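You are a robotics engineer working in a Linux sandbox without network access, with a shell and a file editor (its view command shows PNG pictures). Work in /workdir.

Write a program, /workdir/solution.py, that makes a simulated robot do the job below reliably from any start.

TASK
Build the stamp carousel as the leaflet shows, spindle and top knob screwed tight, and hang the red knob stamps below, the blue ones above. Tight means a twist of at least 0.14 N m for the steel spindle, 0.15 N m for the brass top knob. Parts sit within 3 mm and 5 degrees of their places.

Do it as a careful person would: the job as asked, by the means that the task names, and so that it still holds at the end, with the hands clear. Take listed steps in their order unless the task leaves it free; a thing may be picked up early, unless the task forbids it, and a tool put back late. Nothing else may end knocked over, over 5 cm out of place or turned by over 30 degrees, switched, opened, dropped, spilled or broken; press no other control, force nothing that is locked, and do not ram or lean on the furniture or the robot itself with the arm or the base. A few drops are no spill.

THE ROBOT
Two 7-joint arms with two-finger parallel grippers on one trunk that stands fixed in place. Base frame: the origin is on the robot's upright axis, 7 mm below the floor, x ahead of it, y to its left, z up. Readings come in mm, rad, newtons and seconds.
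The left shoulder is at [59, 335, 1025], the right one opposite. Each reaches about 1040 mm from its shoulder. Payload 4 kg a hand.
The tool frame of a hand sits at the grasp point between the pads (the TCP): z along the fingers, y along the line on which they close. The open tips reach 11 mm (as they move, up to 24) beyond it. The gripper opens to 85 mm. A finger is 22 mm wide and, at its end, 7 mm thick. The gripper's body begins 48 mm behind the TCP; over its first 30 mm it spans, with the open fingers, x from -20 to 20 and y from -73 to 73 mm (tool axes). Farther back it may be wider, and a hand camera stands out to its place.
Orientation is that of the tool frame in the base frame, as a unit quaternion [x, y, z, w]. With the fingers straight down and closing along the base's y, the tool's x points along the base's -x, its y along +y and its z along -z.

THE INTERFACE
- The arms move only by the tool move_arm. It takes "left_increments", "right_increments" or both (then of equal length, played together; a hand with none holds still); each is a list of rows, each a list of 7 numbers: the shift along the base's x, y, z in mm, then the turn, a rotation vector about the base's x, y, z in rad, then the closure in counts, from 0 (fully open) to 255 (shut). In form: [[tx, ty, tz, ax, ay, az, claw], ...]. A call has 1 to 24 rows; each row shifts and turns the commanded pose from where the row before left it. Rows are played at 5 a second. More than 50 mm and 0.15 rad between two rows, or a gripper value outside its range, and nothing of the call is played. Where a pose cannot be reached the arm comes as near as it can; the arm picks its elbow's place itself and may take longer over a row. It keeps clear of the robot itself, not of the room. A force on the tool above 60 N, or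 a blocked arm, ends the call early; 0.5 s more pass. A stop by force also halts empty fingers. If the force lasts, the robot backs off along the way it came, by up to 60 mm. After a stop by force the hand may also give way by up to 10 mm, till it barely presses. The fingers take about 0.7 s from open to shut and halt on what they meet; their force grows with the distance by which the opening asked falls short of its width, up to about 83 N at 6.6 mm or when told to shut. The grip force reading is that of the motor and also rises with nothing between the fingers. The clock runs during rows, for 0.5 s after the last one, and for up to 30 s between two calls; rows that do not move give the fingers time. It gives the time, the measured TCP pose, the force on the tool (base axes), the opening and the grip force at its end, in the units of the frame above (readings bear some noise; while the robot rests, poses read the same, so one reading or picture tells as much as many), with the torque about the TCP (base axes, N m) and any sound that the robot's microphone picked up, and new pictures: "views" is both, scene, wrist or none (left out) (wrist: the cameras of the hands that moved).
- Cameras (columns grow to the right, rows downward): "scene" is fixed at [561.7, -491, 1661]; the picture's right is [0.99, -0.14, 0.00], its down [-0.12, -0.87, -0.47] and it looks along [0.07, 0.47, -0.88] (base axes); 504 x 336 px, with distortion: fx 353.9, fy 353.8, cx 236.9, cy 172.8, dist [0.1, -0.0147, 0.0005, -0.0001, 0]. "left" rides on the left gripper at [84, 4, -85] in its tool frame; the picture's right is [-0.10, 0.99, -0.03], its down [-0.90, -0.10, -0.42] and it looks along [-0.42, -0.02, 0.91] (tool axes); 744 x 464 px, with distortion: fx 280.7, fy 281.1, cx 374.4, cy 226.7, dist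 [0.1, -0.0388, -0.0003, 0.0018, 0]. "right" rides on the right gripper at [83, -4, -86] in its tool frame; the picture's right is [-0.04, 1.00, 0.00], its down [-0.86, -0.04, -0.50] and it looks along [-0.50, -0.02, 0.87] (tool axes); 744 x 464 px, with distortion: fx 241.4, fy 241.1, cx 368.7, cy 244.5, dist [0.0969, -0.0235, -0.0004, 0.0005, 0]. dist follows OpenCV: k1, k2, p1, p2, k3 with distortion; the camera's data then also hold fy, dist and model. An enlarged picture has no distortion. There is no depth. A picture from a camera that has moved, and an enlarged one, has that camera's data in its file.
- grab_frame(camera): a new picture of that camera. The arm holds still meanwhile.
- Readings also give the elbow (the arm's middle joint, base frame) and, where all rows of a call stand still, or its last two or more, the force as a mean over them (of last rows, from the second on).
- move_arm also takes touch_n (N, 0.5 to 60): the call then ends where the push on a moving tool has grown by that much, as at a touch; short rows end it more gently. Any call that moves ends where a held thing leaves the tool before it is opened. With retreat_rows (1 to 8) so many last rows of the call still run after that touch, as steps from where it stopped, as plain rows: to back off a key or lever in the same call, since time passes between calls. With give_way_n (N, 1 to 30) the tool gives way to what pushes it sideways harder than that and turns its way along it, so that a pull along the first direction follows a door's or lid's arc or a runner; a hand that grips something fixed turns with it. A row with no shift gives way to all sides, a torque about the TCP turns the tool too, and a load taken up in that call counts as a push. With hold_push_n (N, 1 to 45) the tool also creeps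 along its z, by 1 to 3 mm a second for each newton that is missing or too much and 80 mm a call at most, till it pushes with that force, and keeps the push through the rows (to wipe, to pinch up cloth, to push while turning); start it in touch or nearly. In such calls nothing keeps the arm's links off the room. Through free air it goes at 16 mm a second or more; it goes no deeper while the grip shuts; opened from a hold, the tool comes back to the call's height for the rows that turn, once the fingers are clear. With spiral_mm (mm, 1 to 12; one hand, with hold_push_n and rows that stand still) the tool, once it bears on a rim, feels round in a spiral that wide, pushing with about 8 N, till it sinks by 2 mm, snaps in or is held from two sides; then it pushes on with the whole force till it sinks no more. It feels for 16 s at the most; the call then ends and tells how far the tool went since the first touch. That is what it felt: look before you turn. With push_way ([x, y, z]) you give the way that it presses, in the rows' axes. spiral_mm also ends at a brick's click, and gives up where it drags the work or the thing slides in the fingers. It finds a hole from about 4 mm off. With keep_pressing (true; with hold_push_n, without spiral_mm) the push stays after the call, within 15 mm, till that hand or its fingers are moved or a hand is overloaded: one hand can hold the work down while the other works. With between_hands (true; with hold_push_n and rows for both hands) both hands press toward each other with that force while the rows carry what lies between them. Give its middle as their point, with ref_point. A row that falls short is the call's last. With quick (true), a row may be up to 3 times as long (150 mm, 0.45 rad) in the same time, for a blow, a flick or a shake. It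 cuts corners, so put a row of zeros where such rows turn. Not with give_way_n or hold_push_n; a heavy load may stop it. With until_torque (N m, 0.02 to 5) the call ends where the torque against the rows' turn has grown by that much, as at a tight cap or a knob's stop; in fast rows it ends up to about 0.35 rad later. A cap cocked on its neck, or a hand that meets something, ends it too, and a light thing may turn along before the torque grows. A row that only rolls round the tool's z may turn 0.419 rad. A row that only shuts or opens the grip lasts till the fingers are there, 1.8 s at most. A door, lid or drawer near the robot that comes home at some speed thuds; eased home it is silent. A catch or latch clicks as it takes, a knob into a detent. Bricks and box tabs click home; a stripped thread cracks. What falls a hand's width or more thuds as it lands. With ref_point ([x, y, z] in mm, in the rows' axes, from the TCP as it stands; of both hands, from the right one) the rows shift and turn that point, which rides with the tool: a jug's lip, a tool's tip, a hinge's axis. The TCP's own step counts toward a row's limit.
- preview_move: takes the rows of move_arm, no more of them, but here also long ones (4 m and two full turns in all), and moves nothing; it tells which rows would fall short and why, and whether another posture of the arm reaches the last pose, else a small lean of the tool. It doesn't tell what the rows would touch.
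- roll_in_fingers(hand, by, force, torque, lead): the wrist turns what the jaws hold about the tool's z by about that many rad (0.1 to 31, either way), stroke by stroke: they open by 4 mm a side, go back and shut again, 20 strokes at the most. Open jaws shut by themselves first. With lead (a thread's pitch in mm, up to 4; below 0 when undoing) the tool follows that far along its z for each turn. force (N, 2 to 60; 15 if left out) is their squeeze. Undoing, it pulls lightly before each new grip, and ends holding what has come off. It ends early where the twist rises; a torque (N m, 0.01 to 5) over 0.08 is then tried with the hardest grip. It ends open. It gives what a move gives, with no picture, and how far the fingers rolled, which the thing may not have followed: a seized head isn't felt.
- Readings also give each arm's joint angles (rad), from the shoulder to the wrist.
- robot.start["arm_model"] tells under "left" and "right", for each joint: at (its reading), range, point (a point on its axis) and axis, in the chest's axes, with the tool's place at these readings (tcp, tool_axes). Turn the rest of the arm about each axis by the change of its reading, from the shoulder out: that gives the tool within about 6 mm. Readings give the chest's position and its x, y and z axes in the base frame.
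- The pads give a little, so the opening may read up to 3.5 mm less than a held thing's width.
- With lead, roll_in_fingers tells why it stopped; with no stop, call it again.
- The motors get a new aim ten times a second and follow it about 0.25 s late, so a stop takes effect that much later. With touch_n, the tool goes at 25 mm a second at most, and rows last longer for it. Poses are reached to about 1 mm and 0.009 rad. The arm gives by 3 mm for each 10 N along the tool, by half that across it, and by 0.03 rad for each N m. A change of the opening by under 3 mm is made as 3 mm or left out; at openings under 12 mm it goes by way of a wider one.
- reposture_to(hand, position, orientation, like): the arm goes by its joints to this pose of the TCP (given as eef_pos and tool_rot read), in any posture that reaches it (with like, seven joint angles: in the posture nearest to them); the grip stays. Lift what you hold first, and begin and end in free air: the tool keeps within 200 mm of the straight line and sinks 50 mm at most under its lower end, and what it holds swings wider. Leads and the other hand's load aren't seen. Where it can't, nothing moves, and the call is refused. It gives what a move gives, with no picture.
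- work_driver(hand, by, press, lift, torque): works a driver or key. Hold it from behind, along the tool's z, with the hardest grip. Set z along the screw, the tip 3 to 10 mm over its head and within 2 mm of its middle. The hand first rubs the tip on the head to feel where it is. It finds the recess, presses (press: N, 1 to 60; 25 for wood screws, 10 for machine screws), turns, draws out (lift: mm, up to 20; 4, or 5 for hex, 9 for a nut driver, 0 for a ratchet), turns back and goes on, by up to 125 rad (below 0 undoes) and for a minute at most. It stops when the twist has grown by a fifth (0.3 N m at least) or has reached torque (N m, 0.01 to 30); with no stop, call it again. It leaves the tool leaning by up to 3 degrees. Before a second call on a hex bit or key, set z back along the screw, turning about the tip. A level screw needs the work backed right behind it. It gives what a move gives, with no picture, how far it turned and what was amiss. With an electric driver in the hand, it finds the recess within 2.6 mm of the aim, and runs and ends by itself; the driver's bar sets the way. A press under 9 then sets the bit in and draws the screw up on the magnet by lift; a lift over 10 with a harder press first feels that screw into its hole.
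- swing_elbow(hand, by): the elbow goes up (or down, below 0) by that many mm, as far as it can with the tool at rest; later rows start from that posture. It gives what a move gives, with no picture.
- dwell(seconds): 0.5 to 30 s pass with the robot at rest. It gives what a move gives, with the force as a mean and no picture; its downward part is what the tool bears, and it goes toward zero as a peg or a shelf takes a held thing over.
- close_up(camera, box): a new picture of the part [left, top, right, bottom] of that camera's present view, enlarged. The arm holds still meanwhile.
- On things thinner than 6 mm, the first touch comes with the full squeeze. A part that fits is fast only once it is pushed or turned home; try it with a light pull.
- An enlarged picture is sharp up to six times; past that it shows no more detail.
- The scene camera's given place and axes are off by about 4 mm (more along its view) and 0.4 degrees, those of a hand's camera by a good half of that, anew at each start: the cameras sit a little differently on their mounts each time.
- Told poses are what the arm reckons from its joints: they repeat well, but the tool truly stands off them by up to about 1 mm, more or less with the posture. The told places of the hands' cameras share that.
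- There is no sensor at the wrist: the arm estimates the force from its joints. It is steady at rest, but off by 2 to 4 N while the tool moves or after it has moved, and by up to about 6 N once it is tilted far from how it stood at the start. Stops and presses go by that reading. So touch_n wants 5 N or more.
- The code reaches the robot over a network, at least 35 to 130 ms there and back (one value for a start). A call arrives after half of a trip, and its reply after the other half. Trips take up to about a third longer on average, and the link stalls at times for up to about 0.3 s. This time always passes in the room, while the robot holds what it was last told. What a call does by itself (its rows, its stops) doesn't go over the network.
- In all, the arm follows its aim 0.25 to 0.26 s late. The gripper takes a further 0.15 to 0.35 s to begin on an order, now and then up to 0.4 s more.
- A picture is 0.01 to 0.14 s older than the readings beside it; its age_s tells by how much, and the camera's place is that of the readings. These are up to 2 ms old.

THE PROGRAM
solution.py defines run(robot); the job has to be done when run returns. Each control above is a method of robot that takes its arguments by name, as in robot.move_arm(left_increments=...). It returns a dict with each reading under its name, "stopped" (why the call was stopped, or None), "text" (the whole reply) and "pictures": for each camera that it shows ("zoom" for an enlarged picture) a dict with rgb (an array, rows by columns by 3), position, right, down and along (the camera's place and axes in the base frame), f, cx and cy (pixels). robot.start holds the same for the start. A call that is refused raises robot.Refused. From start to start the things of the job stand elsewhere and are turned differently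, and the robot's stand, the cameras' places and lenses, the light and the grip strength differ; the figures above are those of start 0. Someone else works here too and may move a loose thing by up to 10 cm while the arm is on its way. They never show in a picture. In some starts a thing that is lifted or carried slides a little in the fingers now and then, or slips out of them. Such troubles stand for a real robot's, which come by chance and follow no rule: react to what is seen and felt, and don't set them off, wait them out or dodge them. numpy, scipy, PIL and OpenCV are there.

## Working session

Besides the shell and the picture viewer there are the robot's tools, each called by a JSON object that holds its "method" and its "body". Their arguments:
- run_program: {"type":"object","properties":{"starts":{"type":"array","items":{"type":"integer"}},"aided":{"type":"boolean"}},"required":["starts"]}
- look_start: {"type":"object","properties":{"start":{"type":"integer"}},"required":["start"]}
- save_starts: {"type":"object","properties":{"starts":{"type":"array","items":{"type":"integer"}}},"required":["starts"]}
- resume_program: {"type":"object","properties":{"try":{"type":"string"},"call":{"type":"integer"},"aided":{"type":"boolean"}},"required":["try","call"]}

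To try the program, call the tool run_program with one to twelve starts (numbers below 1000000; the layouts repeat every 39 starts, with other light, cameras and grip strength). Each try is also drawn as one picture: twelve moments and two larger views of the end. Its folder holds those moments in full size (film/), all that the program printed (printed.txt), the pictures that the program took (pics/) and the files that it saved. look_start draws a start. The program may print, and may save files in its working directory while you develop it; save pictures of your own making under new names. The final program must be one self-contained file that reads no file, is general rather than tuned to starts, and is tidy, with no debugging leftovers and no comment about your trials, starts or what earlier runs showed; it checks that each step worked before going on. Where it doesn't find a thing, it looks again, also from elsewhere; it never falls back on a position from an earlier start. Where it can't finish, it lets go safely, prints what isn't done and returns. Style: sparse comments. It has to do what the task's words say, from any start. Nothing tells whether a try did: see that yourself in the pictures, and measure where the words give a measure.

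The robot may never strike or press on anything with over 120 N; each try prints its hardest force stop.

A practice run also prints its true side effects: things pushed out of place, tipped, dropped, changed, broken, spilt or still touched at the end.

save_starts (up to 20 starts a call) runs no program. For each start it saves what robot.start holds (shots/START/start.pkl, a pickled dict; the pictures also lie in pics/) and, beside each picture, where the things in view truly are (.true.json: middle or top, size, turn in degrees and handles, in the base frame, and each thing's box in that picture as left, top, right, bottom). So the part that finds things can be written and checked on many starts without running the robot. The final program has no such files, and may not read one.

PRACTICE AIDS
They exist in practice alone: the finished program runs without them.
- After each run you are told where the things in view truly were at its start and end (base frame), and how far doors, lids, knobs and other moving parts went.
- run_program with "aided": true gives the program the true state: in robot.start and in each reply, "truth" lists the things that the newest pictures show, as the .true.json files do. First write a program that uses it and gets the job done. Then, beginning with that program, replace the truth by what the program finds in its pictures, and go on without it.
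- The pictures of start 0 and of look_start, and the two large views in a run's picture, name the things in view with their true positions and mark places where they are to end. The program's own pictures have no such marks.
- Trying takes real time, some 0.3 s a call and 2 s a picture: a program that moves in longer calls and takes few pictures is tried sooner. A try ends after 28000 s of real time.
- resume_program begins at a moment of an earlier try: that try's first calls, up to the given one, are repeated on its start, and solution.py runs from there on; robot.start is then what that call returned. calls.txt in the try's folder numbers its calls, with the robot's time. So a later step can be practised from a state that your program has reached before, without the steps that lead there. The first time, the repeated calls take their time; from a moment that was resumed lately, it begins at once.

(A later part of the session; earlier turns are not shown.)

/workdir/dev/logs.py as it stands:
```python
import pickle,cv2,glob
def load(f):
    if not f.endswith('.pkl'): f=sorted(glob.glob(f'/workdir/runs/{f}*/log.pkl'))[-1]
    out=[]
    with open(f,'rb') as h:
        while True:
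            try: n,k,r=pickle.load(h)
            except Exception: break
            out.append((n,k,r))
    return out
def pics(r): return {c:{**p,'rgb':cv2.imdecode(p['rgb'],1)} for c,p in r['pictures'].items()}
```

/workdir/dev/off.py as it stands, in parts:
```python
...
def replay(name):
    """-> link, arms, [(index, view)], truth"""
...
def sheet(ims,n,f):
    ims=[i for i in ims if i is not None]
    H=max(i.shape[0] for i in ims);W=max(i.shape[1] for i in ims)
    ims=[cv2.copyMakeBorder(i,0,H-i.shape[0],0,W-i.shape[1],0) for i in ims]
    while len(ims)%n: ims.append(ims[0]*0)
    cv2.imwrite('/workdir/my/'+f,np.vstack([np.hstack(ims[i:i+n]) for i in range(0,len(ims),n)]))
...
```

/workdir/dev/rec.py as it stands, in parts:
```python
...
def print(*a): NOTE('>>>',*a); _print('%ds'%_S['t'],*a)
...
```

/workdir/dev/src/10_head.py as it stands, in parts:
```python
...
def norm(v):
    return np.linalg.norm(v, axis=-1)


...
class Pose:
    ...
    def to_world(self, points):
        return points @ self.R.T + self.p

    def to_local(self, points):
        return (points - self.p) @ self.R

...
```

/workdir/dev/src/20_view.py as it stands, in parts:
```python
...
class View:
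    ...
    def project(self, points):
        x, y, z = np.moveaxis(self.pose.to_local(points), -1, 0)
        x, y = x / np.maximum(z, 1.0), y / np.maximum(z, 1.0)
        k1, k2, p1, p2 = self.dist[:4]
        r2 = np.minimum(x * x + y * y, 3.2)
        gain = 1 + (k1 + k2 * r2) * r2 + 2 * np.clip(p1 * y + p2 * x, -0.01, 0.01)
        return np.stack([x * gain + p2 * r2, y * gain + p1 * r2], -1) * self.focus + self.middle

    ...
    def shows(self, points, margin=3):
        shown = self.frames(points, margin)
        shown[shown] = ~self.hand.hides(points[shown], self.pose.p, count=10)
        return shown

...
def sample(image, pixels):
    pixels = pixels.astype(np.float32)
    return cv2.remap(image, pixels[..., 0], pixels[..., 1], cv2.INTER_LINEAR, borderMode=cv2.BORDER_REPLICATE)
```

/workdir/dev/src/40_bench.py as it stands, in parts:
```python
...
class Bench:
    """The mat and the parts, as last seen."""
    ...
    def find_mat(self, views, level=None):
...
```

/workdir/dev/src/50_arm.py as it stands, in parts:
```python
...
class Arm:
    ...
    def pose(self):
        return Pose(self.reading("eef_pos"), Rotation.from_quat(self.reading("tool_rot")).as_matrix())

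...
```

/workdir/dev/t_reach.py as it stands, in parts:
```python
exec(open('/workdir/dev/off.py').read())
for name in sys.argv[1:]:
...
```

View /workdir/my/a.png

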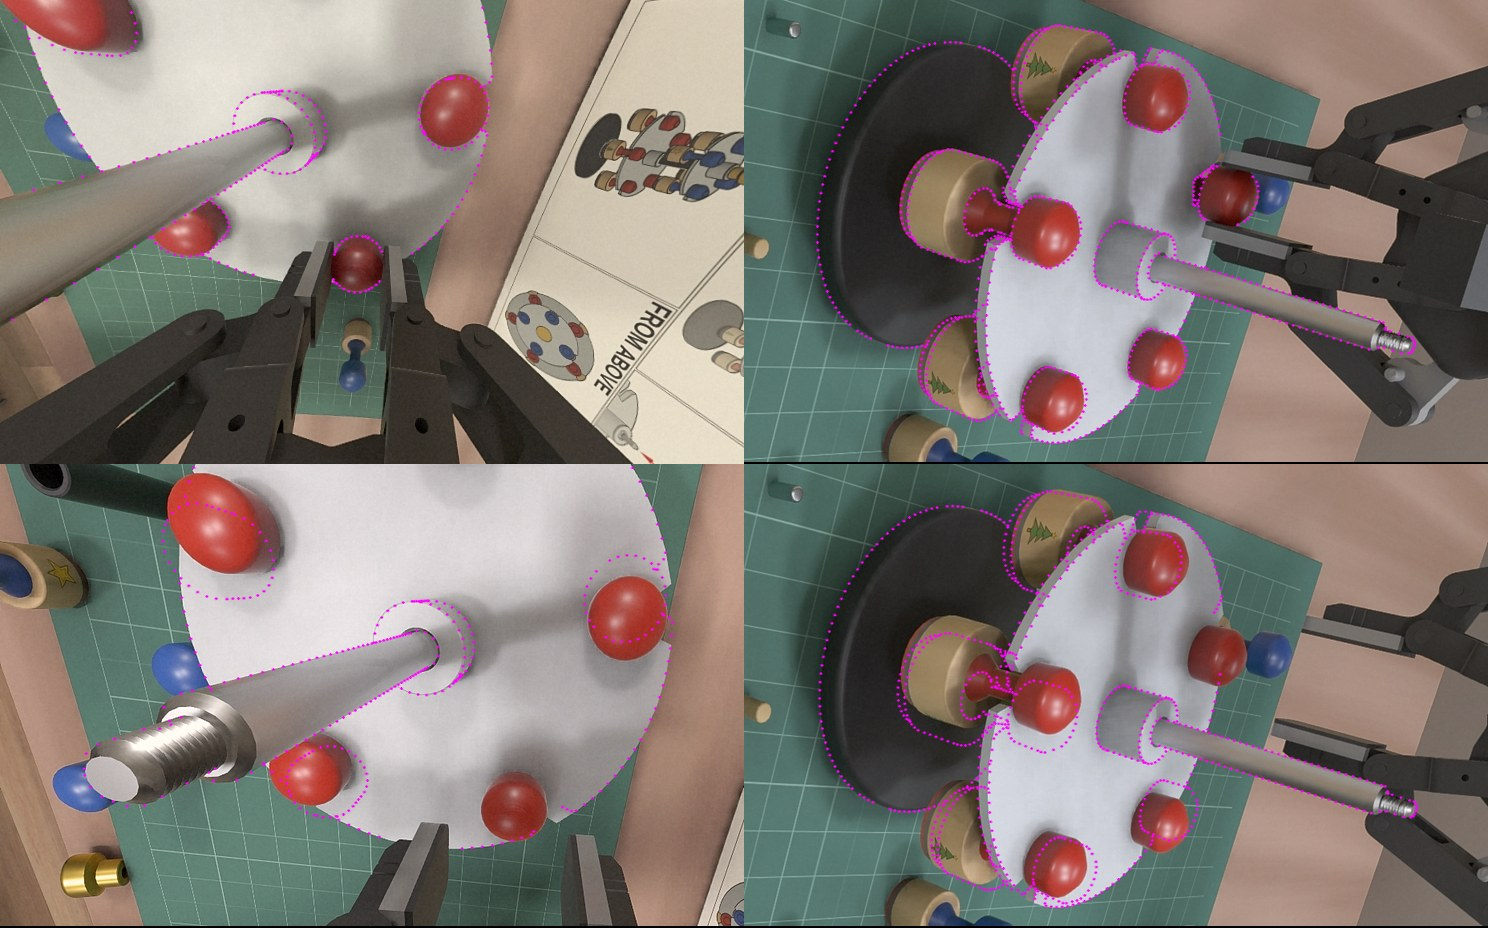

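```bash
cd /workdir && ls my | head -80; cat dev/truth.py; ls runs/003_start1/pics | head -30
```

```text
a.png
b.png
c.png
m0.png
m12.png
m24.png
m36.png
pads_009_start12.png
pads_009_start14.png
pads_009_start17.png
pads_009_start19.png
pads_009_start24.png
pads_009_start39.png
sv.png
sv0a.png
sv_009_start12.png
sv_009_start14.png
sv_009_start17.png
sv_009_start19.png
sv_009_start24.png
sv_009_start39.png
import json,pickle,numpy as np
def things(s):
    out=[]
    for c in ('scene','left','right'):
        for t in json.load(open(f'/workdir/shots/{s}/pics/000_{c}.true.json'))['things']:
            if not any(o['name']==t['name'] and o.get('centre')==t.get('centre') for o in out): out.append(t)
    return out
if __name__=='__main__':
    from collections import defaultdict
    D=defaultdict(list)
    for s in range(40):
        T=things(s)
        d=pickle.load(open(f'/workdir/shots/{s}/start.pkl','rb'))
        print(s,len(T),[ (t['name'],t['tilt']) for t in T if t.get('tilt')],d['left_eef_pos'],d['right_eef_pos'],d['pictures']['left']['f'],d['pictures']['right']['f'],d['pictures']['left']['rgb'].shape)
        for t in T: D[t['name']].append(t['centre']+t['size']+t['foot_top_z'])
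    for k,v in D.items():
        v=np.array(v);print(k,len(v),v.min(0),v.max(0))
000_left.json
000_left.png
000_right.json
000_right.png
000_scene.json
000_scene.png
003_left.json
003_left.png
004_zoom.json
004_zoom.png
005_zoom.json
005_zoom.png
006_zoom.json
006_zoom.png
007_zoom.json
007_zoom.png
011_left.json
011_left.png
012_zoom.json
012_zoom.png
014_left.json
014_left.png
015_zoom.json
015_zoom.png
018_left.json
018_left.png
019_zoom.json
019_zoom.png
021_left.json
021_left.png
```

```bash
cd /workdir && cat > /tmp/lf.py <<'EOF'
exec(open('/workdir/dev/off.py').read())
import re
ims=[]
for name in ['012_start1','012_start0','012_start12','012_start17']:
    link,arms,views,T=replay(name)
    b=Bench(); sv=[v for v in views if v.i<=30 and not v.zoom]; b.find_mat(sv)
    u=np.arange(-420,420,.6); w=np.arange(230,-10,-.6)
    U,W=np.meshgrid(-u,w)
    P=b.mat.to_world(np.stack([b.half[0]+45+W*.5,U,W*.866-7],-1))
    best=None
    for v in views:
        px=v.project(P[::10,::10].reshape(-1,3)); ok=v.shows(P[::10,::10].reshape(-1,3))&(v.pose.to_local(P[::10,::10].reshape(-1,3))[:,2]>50)
        if not ok.any(): continue
        c=v.rgb[px[ok,1].astype(int),px[ok,0].astype(int)].astype(float)
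        paper=((c.min(1)>130)&(c[:,0]-c[:,1]<18)&(c[:,0]-c[:,2]>5)).sum()
        sc=paper*(v.focus[0]/norm(P[200,700]-v.pose.p))**.3
        if best is None or sc>best[0]: best=sc,v
    ims.append(sample(best[1].rgb,best[1].project(P))[:,:,::-1])
sheet(ims,1,'a.png')
EOF
python3 /tmp/lf.py
```

```text
(no output)
```

View /workdir/my/a.png

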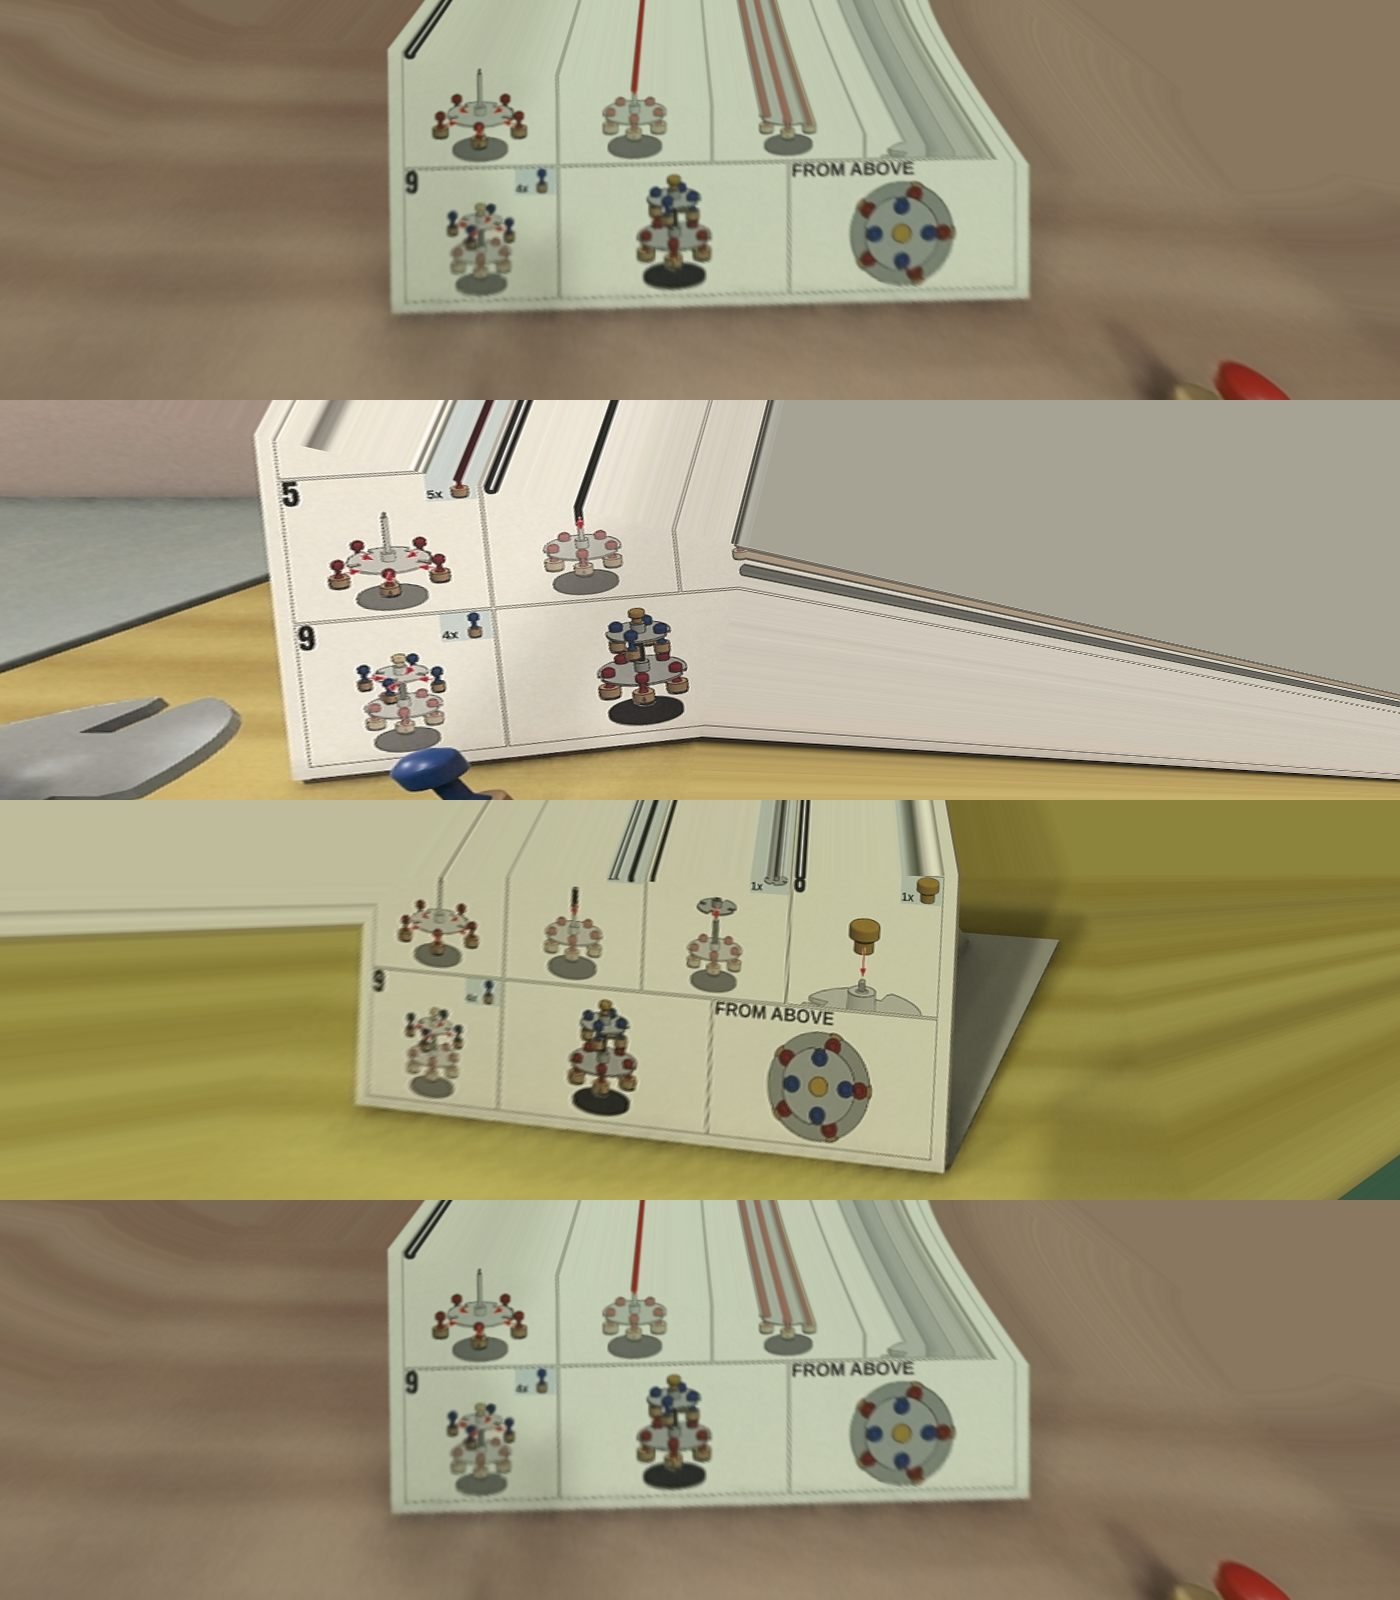

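```bash
cd /workdir && sed -i "s#f=sorted(glob.glob(f'/workdir/runs/{f}\*/log.pkl'))\[-1\]#f=(glob.glob(f'/workdir/runs/{f}/log.pkl') or sorted(glob.glob(f'/workdir/runs/{f}*/log.pkl')))[-1]#" dev/logs.py && ls runs/012_start1/film; ls runs/012_start1/pics | tail -4; du -sh runs; df -h . | tail -1; python3 - <<'EOF'
import sys; sys.path.insert(0,'/workdir/dev')
from logs import *
for name in ['004_start1','005_start1','006_start1','007_start1','012_start1']:
    try: L=load(name)
    except Exception as e: print(name,e); continue
    for n,k,r in L:
        if n=='roll_in_fingers' and r['stopped']:
            print(name,k,'|',r['stopped'],'|',{a:r[a] for a in r if not any(a.startswith(p) for p in('left_','right_','chest','text','pictures','truth','stopped'))}, r[k['hand']+'_torque'])
L=load('012_start1')
for t in L[-1][2]['truth'][:4]: print(t)
EOF
```

```text
00_0s.png
01_29s.png
02_48s.png
03_99s.png
04_242s.png
05_353s.png
06_418s.png
07_520s.png
08_616s.png
09_764s.png
10_956s.png
11_1175s.png
537_zoom.json
537_zoom.png
538_zoom.json
538_zoom.png
1.1G	runs
/dev/vda        252G  2.8G   79G   4% /
004_start1 list index out of range
005_start1 list index out of range
006_start1 list index out of range
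007_start1 list index out of range
012_start1 {'hand': 'left', 'by': 15, 'force': 20, 'torque': 0.2, 'lead': 1.0} | the twist at the wrist rose to the torque asked for | {'time_s': 293.3, 'fingers rolled': 7.365, 'strokes': 6} [-0.04, -0.05, -0.17]
012_start1 {'hand': 'right', 'by': 15, 'force': 20, 'torque': 0.21, 'lead': 1.0} | the twist at the wrist rose to the torque asked for | {'time_s': 1014.5, 'fingers rolled': 8.762, 'strokes': 5} [-0.09, 0.2, -0.02]
{'name': 'iron carousel foot', 'centre': [445.0, 102.0, 773.0], 'size': [125.0, 125.0, 34.0], 'yaw': -100.0, 'tilt': 0, 'foot_top_z': [756.0, 790.0]}
{'name': 'brass spacer tube', 'centre': [446.0, 103.0, 820.0], 'size': [15.0, 15.0, 49.0], 'yaw': -154.0, 'tilt': 0, 'foot_top_z': [796.0, 845.0]}
{'name': 'large slotted wheel', 'centre': [445.0, 103.0, 856.0], 'size': [148.0, 148.0, 23.0], 'yaw': -82.0, 'tilt': 0, 'foot_top_z': [845.0, 868.0]}
{'name': 'red knob stamp', 'centre': [503.0, 93.0, 835.0], 'size': [36.0, 36.0, 60.0], 'yaw': -133.0, 'tilt': 0, 'foot_top_z': [805.0, 865.0]}
```

```bash
cd /workdir && grep -h -i "too hard\|strokes slip" -r runs/00[3-9]*/printed.txt runs/01*/printed.txt runs/*/calls.txt | cut -c1-400 | head; cat > dev/t_tight.py <<'EOF'
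import sys; sys.path.insert(0,'/workdir/dev')
from logs import *
for name in sys.argv[1:]:
    L=load(name); last=None; pend=False; print(name)
    for i,(n,k,r) in enumerate(L):
        y={t['name'].split()[-1] if 'wheel' not in t['name'] else t['name'][:5]:t['yaw'] for t in r.get('truth',[]) if t['name'] in('iron carousel foot','steel spindle','brass top knob','large slotted wheel','small slotted wheel')}
        if n=='roll_in_fingers':
            if not pend: print('  before',last)
            pend=True; print('   ',r['fingers rolled'],r['strokes'],r['stopped'])
        elif n in('close_up','grab_frame') and y:
            last={**(last or {}),**y}
            if pend: print('  after ',last); pend=False
    print('  end   ',last)
EOF
python3 dev/t_tight.py 012_start1 012_start0 012_start12 012_start17
```

```text
roll 0.3 {'stopped': 'it turns too hard, or the strokes slip, at about 0.27 N m', 'time_s': 272.4, 'eef_pos': [421.0, 98.0, 943.8], 'tool_rot': [0.132, 0.991, -0.003, 0.028], 'ft_force': [1.8, 1.6, 0.5], 'mean force': [1.81, 1.64, 0.56], 'torque': [-0.27, 0.18, -0.22], 'grip_width': 16.1, 'gripper_force': 0.1, 'fingers rolled': 0.017, 'strokes': 3}
012_start1
  before {'foot': -91.0, 'large': -158.0, 'small': 28.0, 'spindle': 142.0, 'knob': 103.0}
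    14.992 6 None
    14.992 6 None
    7.365 6 the twist at the wrist rose to the torque asked for
  after  {'foot': -91.0, 'large': -158.0, 'small': 28.0, 'spindle': 158.0, 'knob': 103.0}
  before {'foot': -91.0, 'large': -71.0, 'small': 0.0, 'spindle': 158.0, 'knob': 71.0}
    14.992 6 None
    13.265 5 None
    8.762 5 the twist at the wrist rose to the torque asked for
  after  {'foot': -100.0, 'large': -82.0, 'small': -10.0, 'spindle': 147.0, 'knob': 75.0}
  end    {'foot': -100.0, 'large': -82.0, 'small': -10.0, 'spindle': 147.0, 'knob': 75.0}
012_start0
  before {'foot': 92.0, 'large': -49.0, 'small': 116.0, 'spindle': -164.0, 'knob': 169.0}
    14.992 6 None
    13.788 5 None
    3.368 4 the twist at the wrist rose to the torque asked for
  after  {'foot': 91.0, 'large': -49.0, 'small': 116.0, 'spindle': 159.0, 'knob': 169.0}
  before {'foot': 91.0, 'large': 6.0, 'small': -174.0, 'spindle': 159.0, 'knob': -160.0}
    13.614 5 None
    12.566 5 None
    5.445 4 the twist at the wrist rose to the torque asked for
  after  {'foot': 82.0, 'large': -2.0, 'small': 178.0, 'spindle': 150.0, 'knob': 155.0}
  end    {'foot': 82.0, 'large': -2.0, 'small': 178.0, 'spindle': 150.0, 'knob': 155.0}
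012_start12
  before {'foot': 3.0, 'large': 19.0, 'small': 97.0, 'spindle': 59.0, 'knob': -123.0}
    14.992 6 None
    13.614 5 None
    5.184 4 the twist at the wrist rose to the torque asked for
  after  {'foot': -7.0, 'large': 19.0, 'small': 97.0, 'spindle': -90.0, 'knob': -123.0}
  before {'foot': -7.0, 'large': 24.0, 'small': 96.0, 'spindle': -90.0, 'knob': -34.0}
    14.992 6 None
    13.614 5 None
    5.184 4 the twist at the wrist rose to the torque asked for
  after  {'foot': -17.0, 'large': 15.0, 'small': 87.0, 'spindle': -99.0, 'knob': 176.0}
  end    {'foot': -17.0, 'large': 15.0, 'small': 86.0, 'spindle': -99.0, 'knob': 176.0}
012_start17
  before {'foot': -93.0, 'large': 38.0, 'small': 74.0, 'spindle': -43.0, 'knob': -81.0}
    14.992 6 None
    14.992 6 None
    2.496 4 the twist at the wrist rose to the torque asked for
  after  {'foot': -94.0, 'large': 38.0, 'small': 74.0, 'spindle': -118.0, 'knob': -81.0}
  end    {'foot': -94.0, 'large': 20.0, 'small': 74.0, 'spindle': -118.0, 'knob': -81.0}
```

```bash
cd /workdir && f=$(grep -l "too hard" runs/*/printed.txt); echo $f; cut -c1-330 $f | tail -32
```

```text
runs/007_start1/printed.txt
go left [445.5 102.3 944. ] -> [443.2 102.3 943.4] None 227.4 [-0.084, 1.405, -2.086, 1.656, 1.344, 2.046, 3.065]
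free 88.4 [-0.17, -0.01, -0.08] [-0.3, 0.7, 2.0]
free 87.9 [-0.03, 0.04, -0.12] [-0.1, 1.3, 1.6]
free 87.6 [0.01, 0.12, -0.08] [2.7, 1.3, 0.9]
free 87.2 [-0.05, -0.2, -0.08] [5.2, 1.9, 3.2]
free 86.9 [-0.22, -0.14, -0.08] [5.8, 2.6, 4.0]
free 86.6 [-0.31, -0.16, -0.22] [5.7, 2.2, 5.2]
free 86.3 [-0.21, -0.3, -0.18] [5.7, 2.0, 4.8]
free 86.0 [-0.21, -0.24, -0.14] [6.3, 1.7, 5.0]
grip 255 9.3 64.3
held 85.4 [-0.25, -0.63, -0.12] [8.7, 1.5, 3.7] [('iron ', [443.0, 102.0, 777.0], -89.0, 4), ('steel', [437.0, 102.0, 873.0], 170.0, 4)] None
held 85.2 [-0.27, -0.57, -0.05] [10.2, 1.6, 5.8] [('iron ', [443.0, 101.0, 777.0], -89.0, 4), ('steel', [436.0, 101.0, 873.0], 169.0, 4)] None
held 84.9 [-0.42, -0.66, -0.03] [11.1, 2.0, 5.3] [('iron ', [443.0, 101.0, 777.0], -90.0, 4), ('steel', [436.0, 101.0, 873.0], 169.0, 4)] None
held 84.2 [-0.32, -0.77, -0.1] [11.2, 2.1, 7.6] [('iron ', [443.0, 100.0, 777.0], -91.0, 4), ('steel', [435.0, 101.0, 874.0], 168.0, 5)] None
held 84.0 [-0.41, -0.96, -0.06] [11.9, 2.0, 8.2] [('iron ', [442.0, 100.0, 778.0], -91.0, 5), ('steel', [434.0, 101.0, 874.0], 168.0, 5)] None
held 83.3 [-0.48, -0.7, -0.13] [11.7, 2.1, 9.2] [('iron ', [442.0, 100.0, 778.0], -91.0, 5), ('steel', [433.0, 101.0, 874.0], 168.0, 5)] None
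held 83.4 [-0.46, -0.9, -0.14] [12.3, 1.7, 10.0] [('iron ', [441.0, 100.0, 778.0], -91.0, 6), ('steel', [432.0, 101.0, 875.0], 168.0, 6)] None
held 82.8 [-0.59, -1.01, -0.06] [12.6, 1.1, 11.7] [('iron ', [441.0, 99.0, 779.0], -92.0, 6), ('steel', [431.0, 100.0, 875.0], 167.0, 6)] None
held 82.2 [-0.39, -1.01, -0.25] [12.3, -0.2, 12.0] [('iron ', [441.0, 99.0, 779.0], -92.0, 6), ('steel', [430.0, 100.0, 875.0], 166.0, 6)] None
held 81.9 [-0.06, 0.02, 0.02] [5.5, 1.6, 9.6] [('iron ', [428.0, 100.0, 776.0], -93.0, 3), ('steel', [423.0, 100.0, 872.0], 166.0, 3)] None
x {'stopped': None, 'time_s': 243.4, 'eef_pos': [419.4, 99.7, 943.1], 'tool_rot': [0.755, 0.655, 0.013, 0.026], 'ft_force': [5.5, 1.6, 9.6], 'torque': [-0.06, 0.02, 0.02], 'grip_width': 9.3, 'gripper_force': 65.0, "left joints allow a turn about the tool's z of": [0.0, -6.283]}
grip 190 22.3 2.0
roll 0.3 {'stopped': 'it turns too hard, or the strokes slip, at about 0.27 N m', 'time_s': 272.4, 'eef_pos': [421.0, 98.0, 943.8], 'tool_rot': [0.132, 0.991, -0.003, 0.028], 'ft_force': [1.8, 1.6, 0.5], 'mean force': [1.81, 1.64, 0.56], 'torque': [-0.27, 0.18, -0.22], 'grip_width': 16.1, 'gripper_force': 0.1, 'fingers rolled': 
[('iron ', [428.0, 96.0, 773.0], -110.0, 0), ('steel', [428.0, 96.0, 869.0], 148.0, 0)]
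roll 0.45 {'stopped': None, 'time_s': 279.7, 'eef_pos': [423.2, 96.3, 943.9], 'tool_rot': [0.419, 0.908, 0.005, 0.026], 'ft_force': [1.2, 1.1, -0.8], 'mean force': [0.96, 0.13, -1.08], 'torque': [-0.26, 0.01, -0.15], 'grip_width': 15.2, 'gripper_force': 0.1, 'fingers rolled': 0.593, 'strokes': 1}
[('iron ', [429.0, 91.0, 773.0], -122.0, 0), ('steel', [429.0, 91.0, 869.0], 136.0, 0)]
roll 0.7 {'stopped': None, 'time_s': 293.2, 'eef_pos': [420.1, 92.7, 944.1], 'tool_rot': [0.334, 0.942, 0.006, 0.032], 'ft_force': [0.1, -0.2, 0.4], 'mean force': [0.17, -0.54, 0.17], 'torque': [0.04, -0.09, -0.03], 'grip_width': 15.2, 'gripper_force': 0.0, 'fingers rolled': 0.593, 'strokes': 1}
[('iron ', [426.0, 88.0, 773.0], -142.0, 0), ('steel', [426.0, 88.0, 869.0], 116.0, 0)]
[0.01, -0.18, 0.44]
grip 255 9.6 65.0
[0.83, 1.54, -13.57] [('iron ', [429.0, 91.0, 788.0], -142.0, 1), ('steel', [427.0, 89.0, 884.0], 116.0, 1)]
grip 190 22.0 0.2
```

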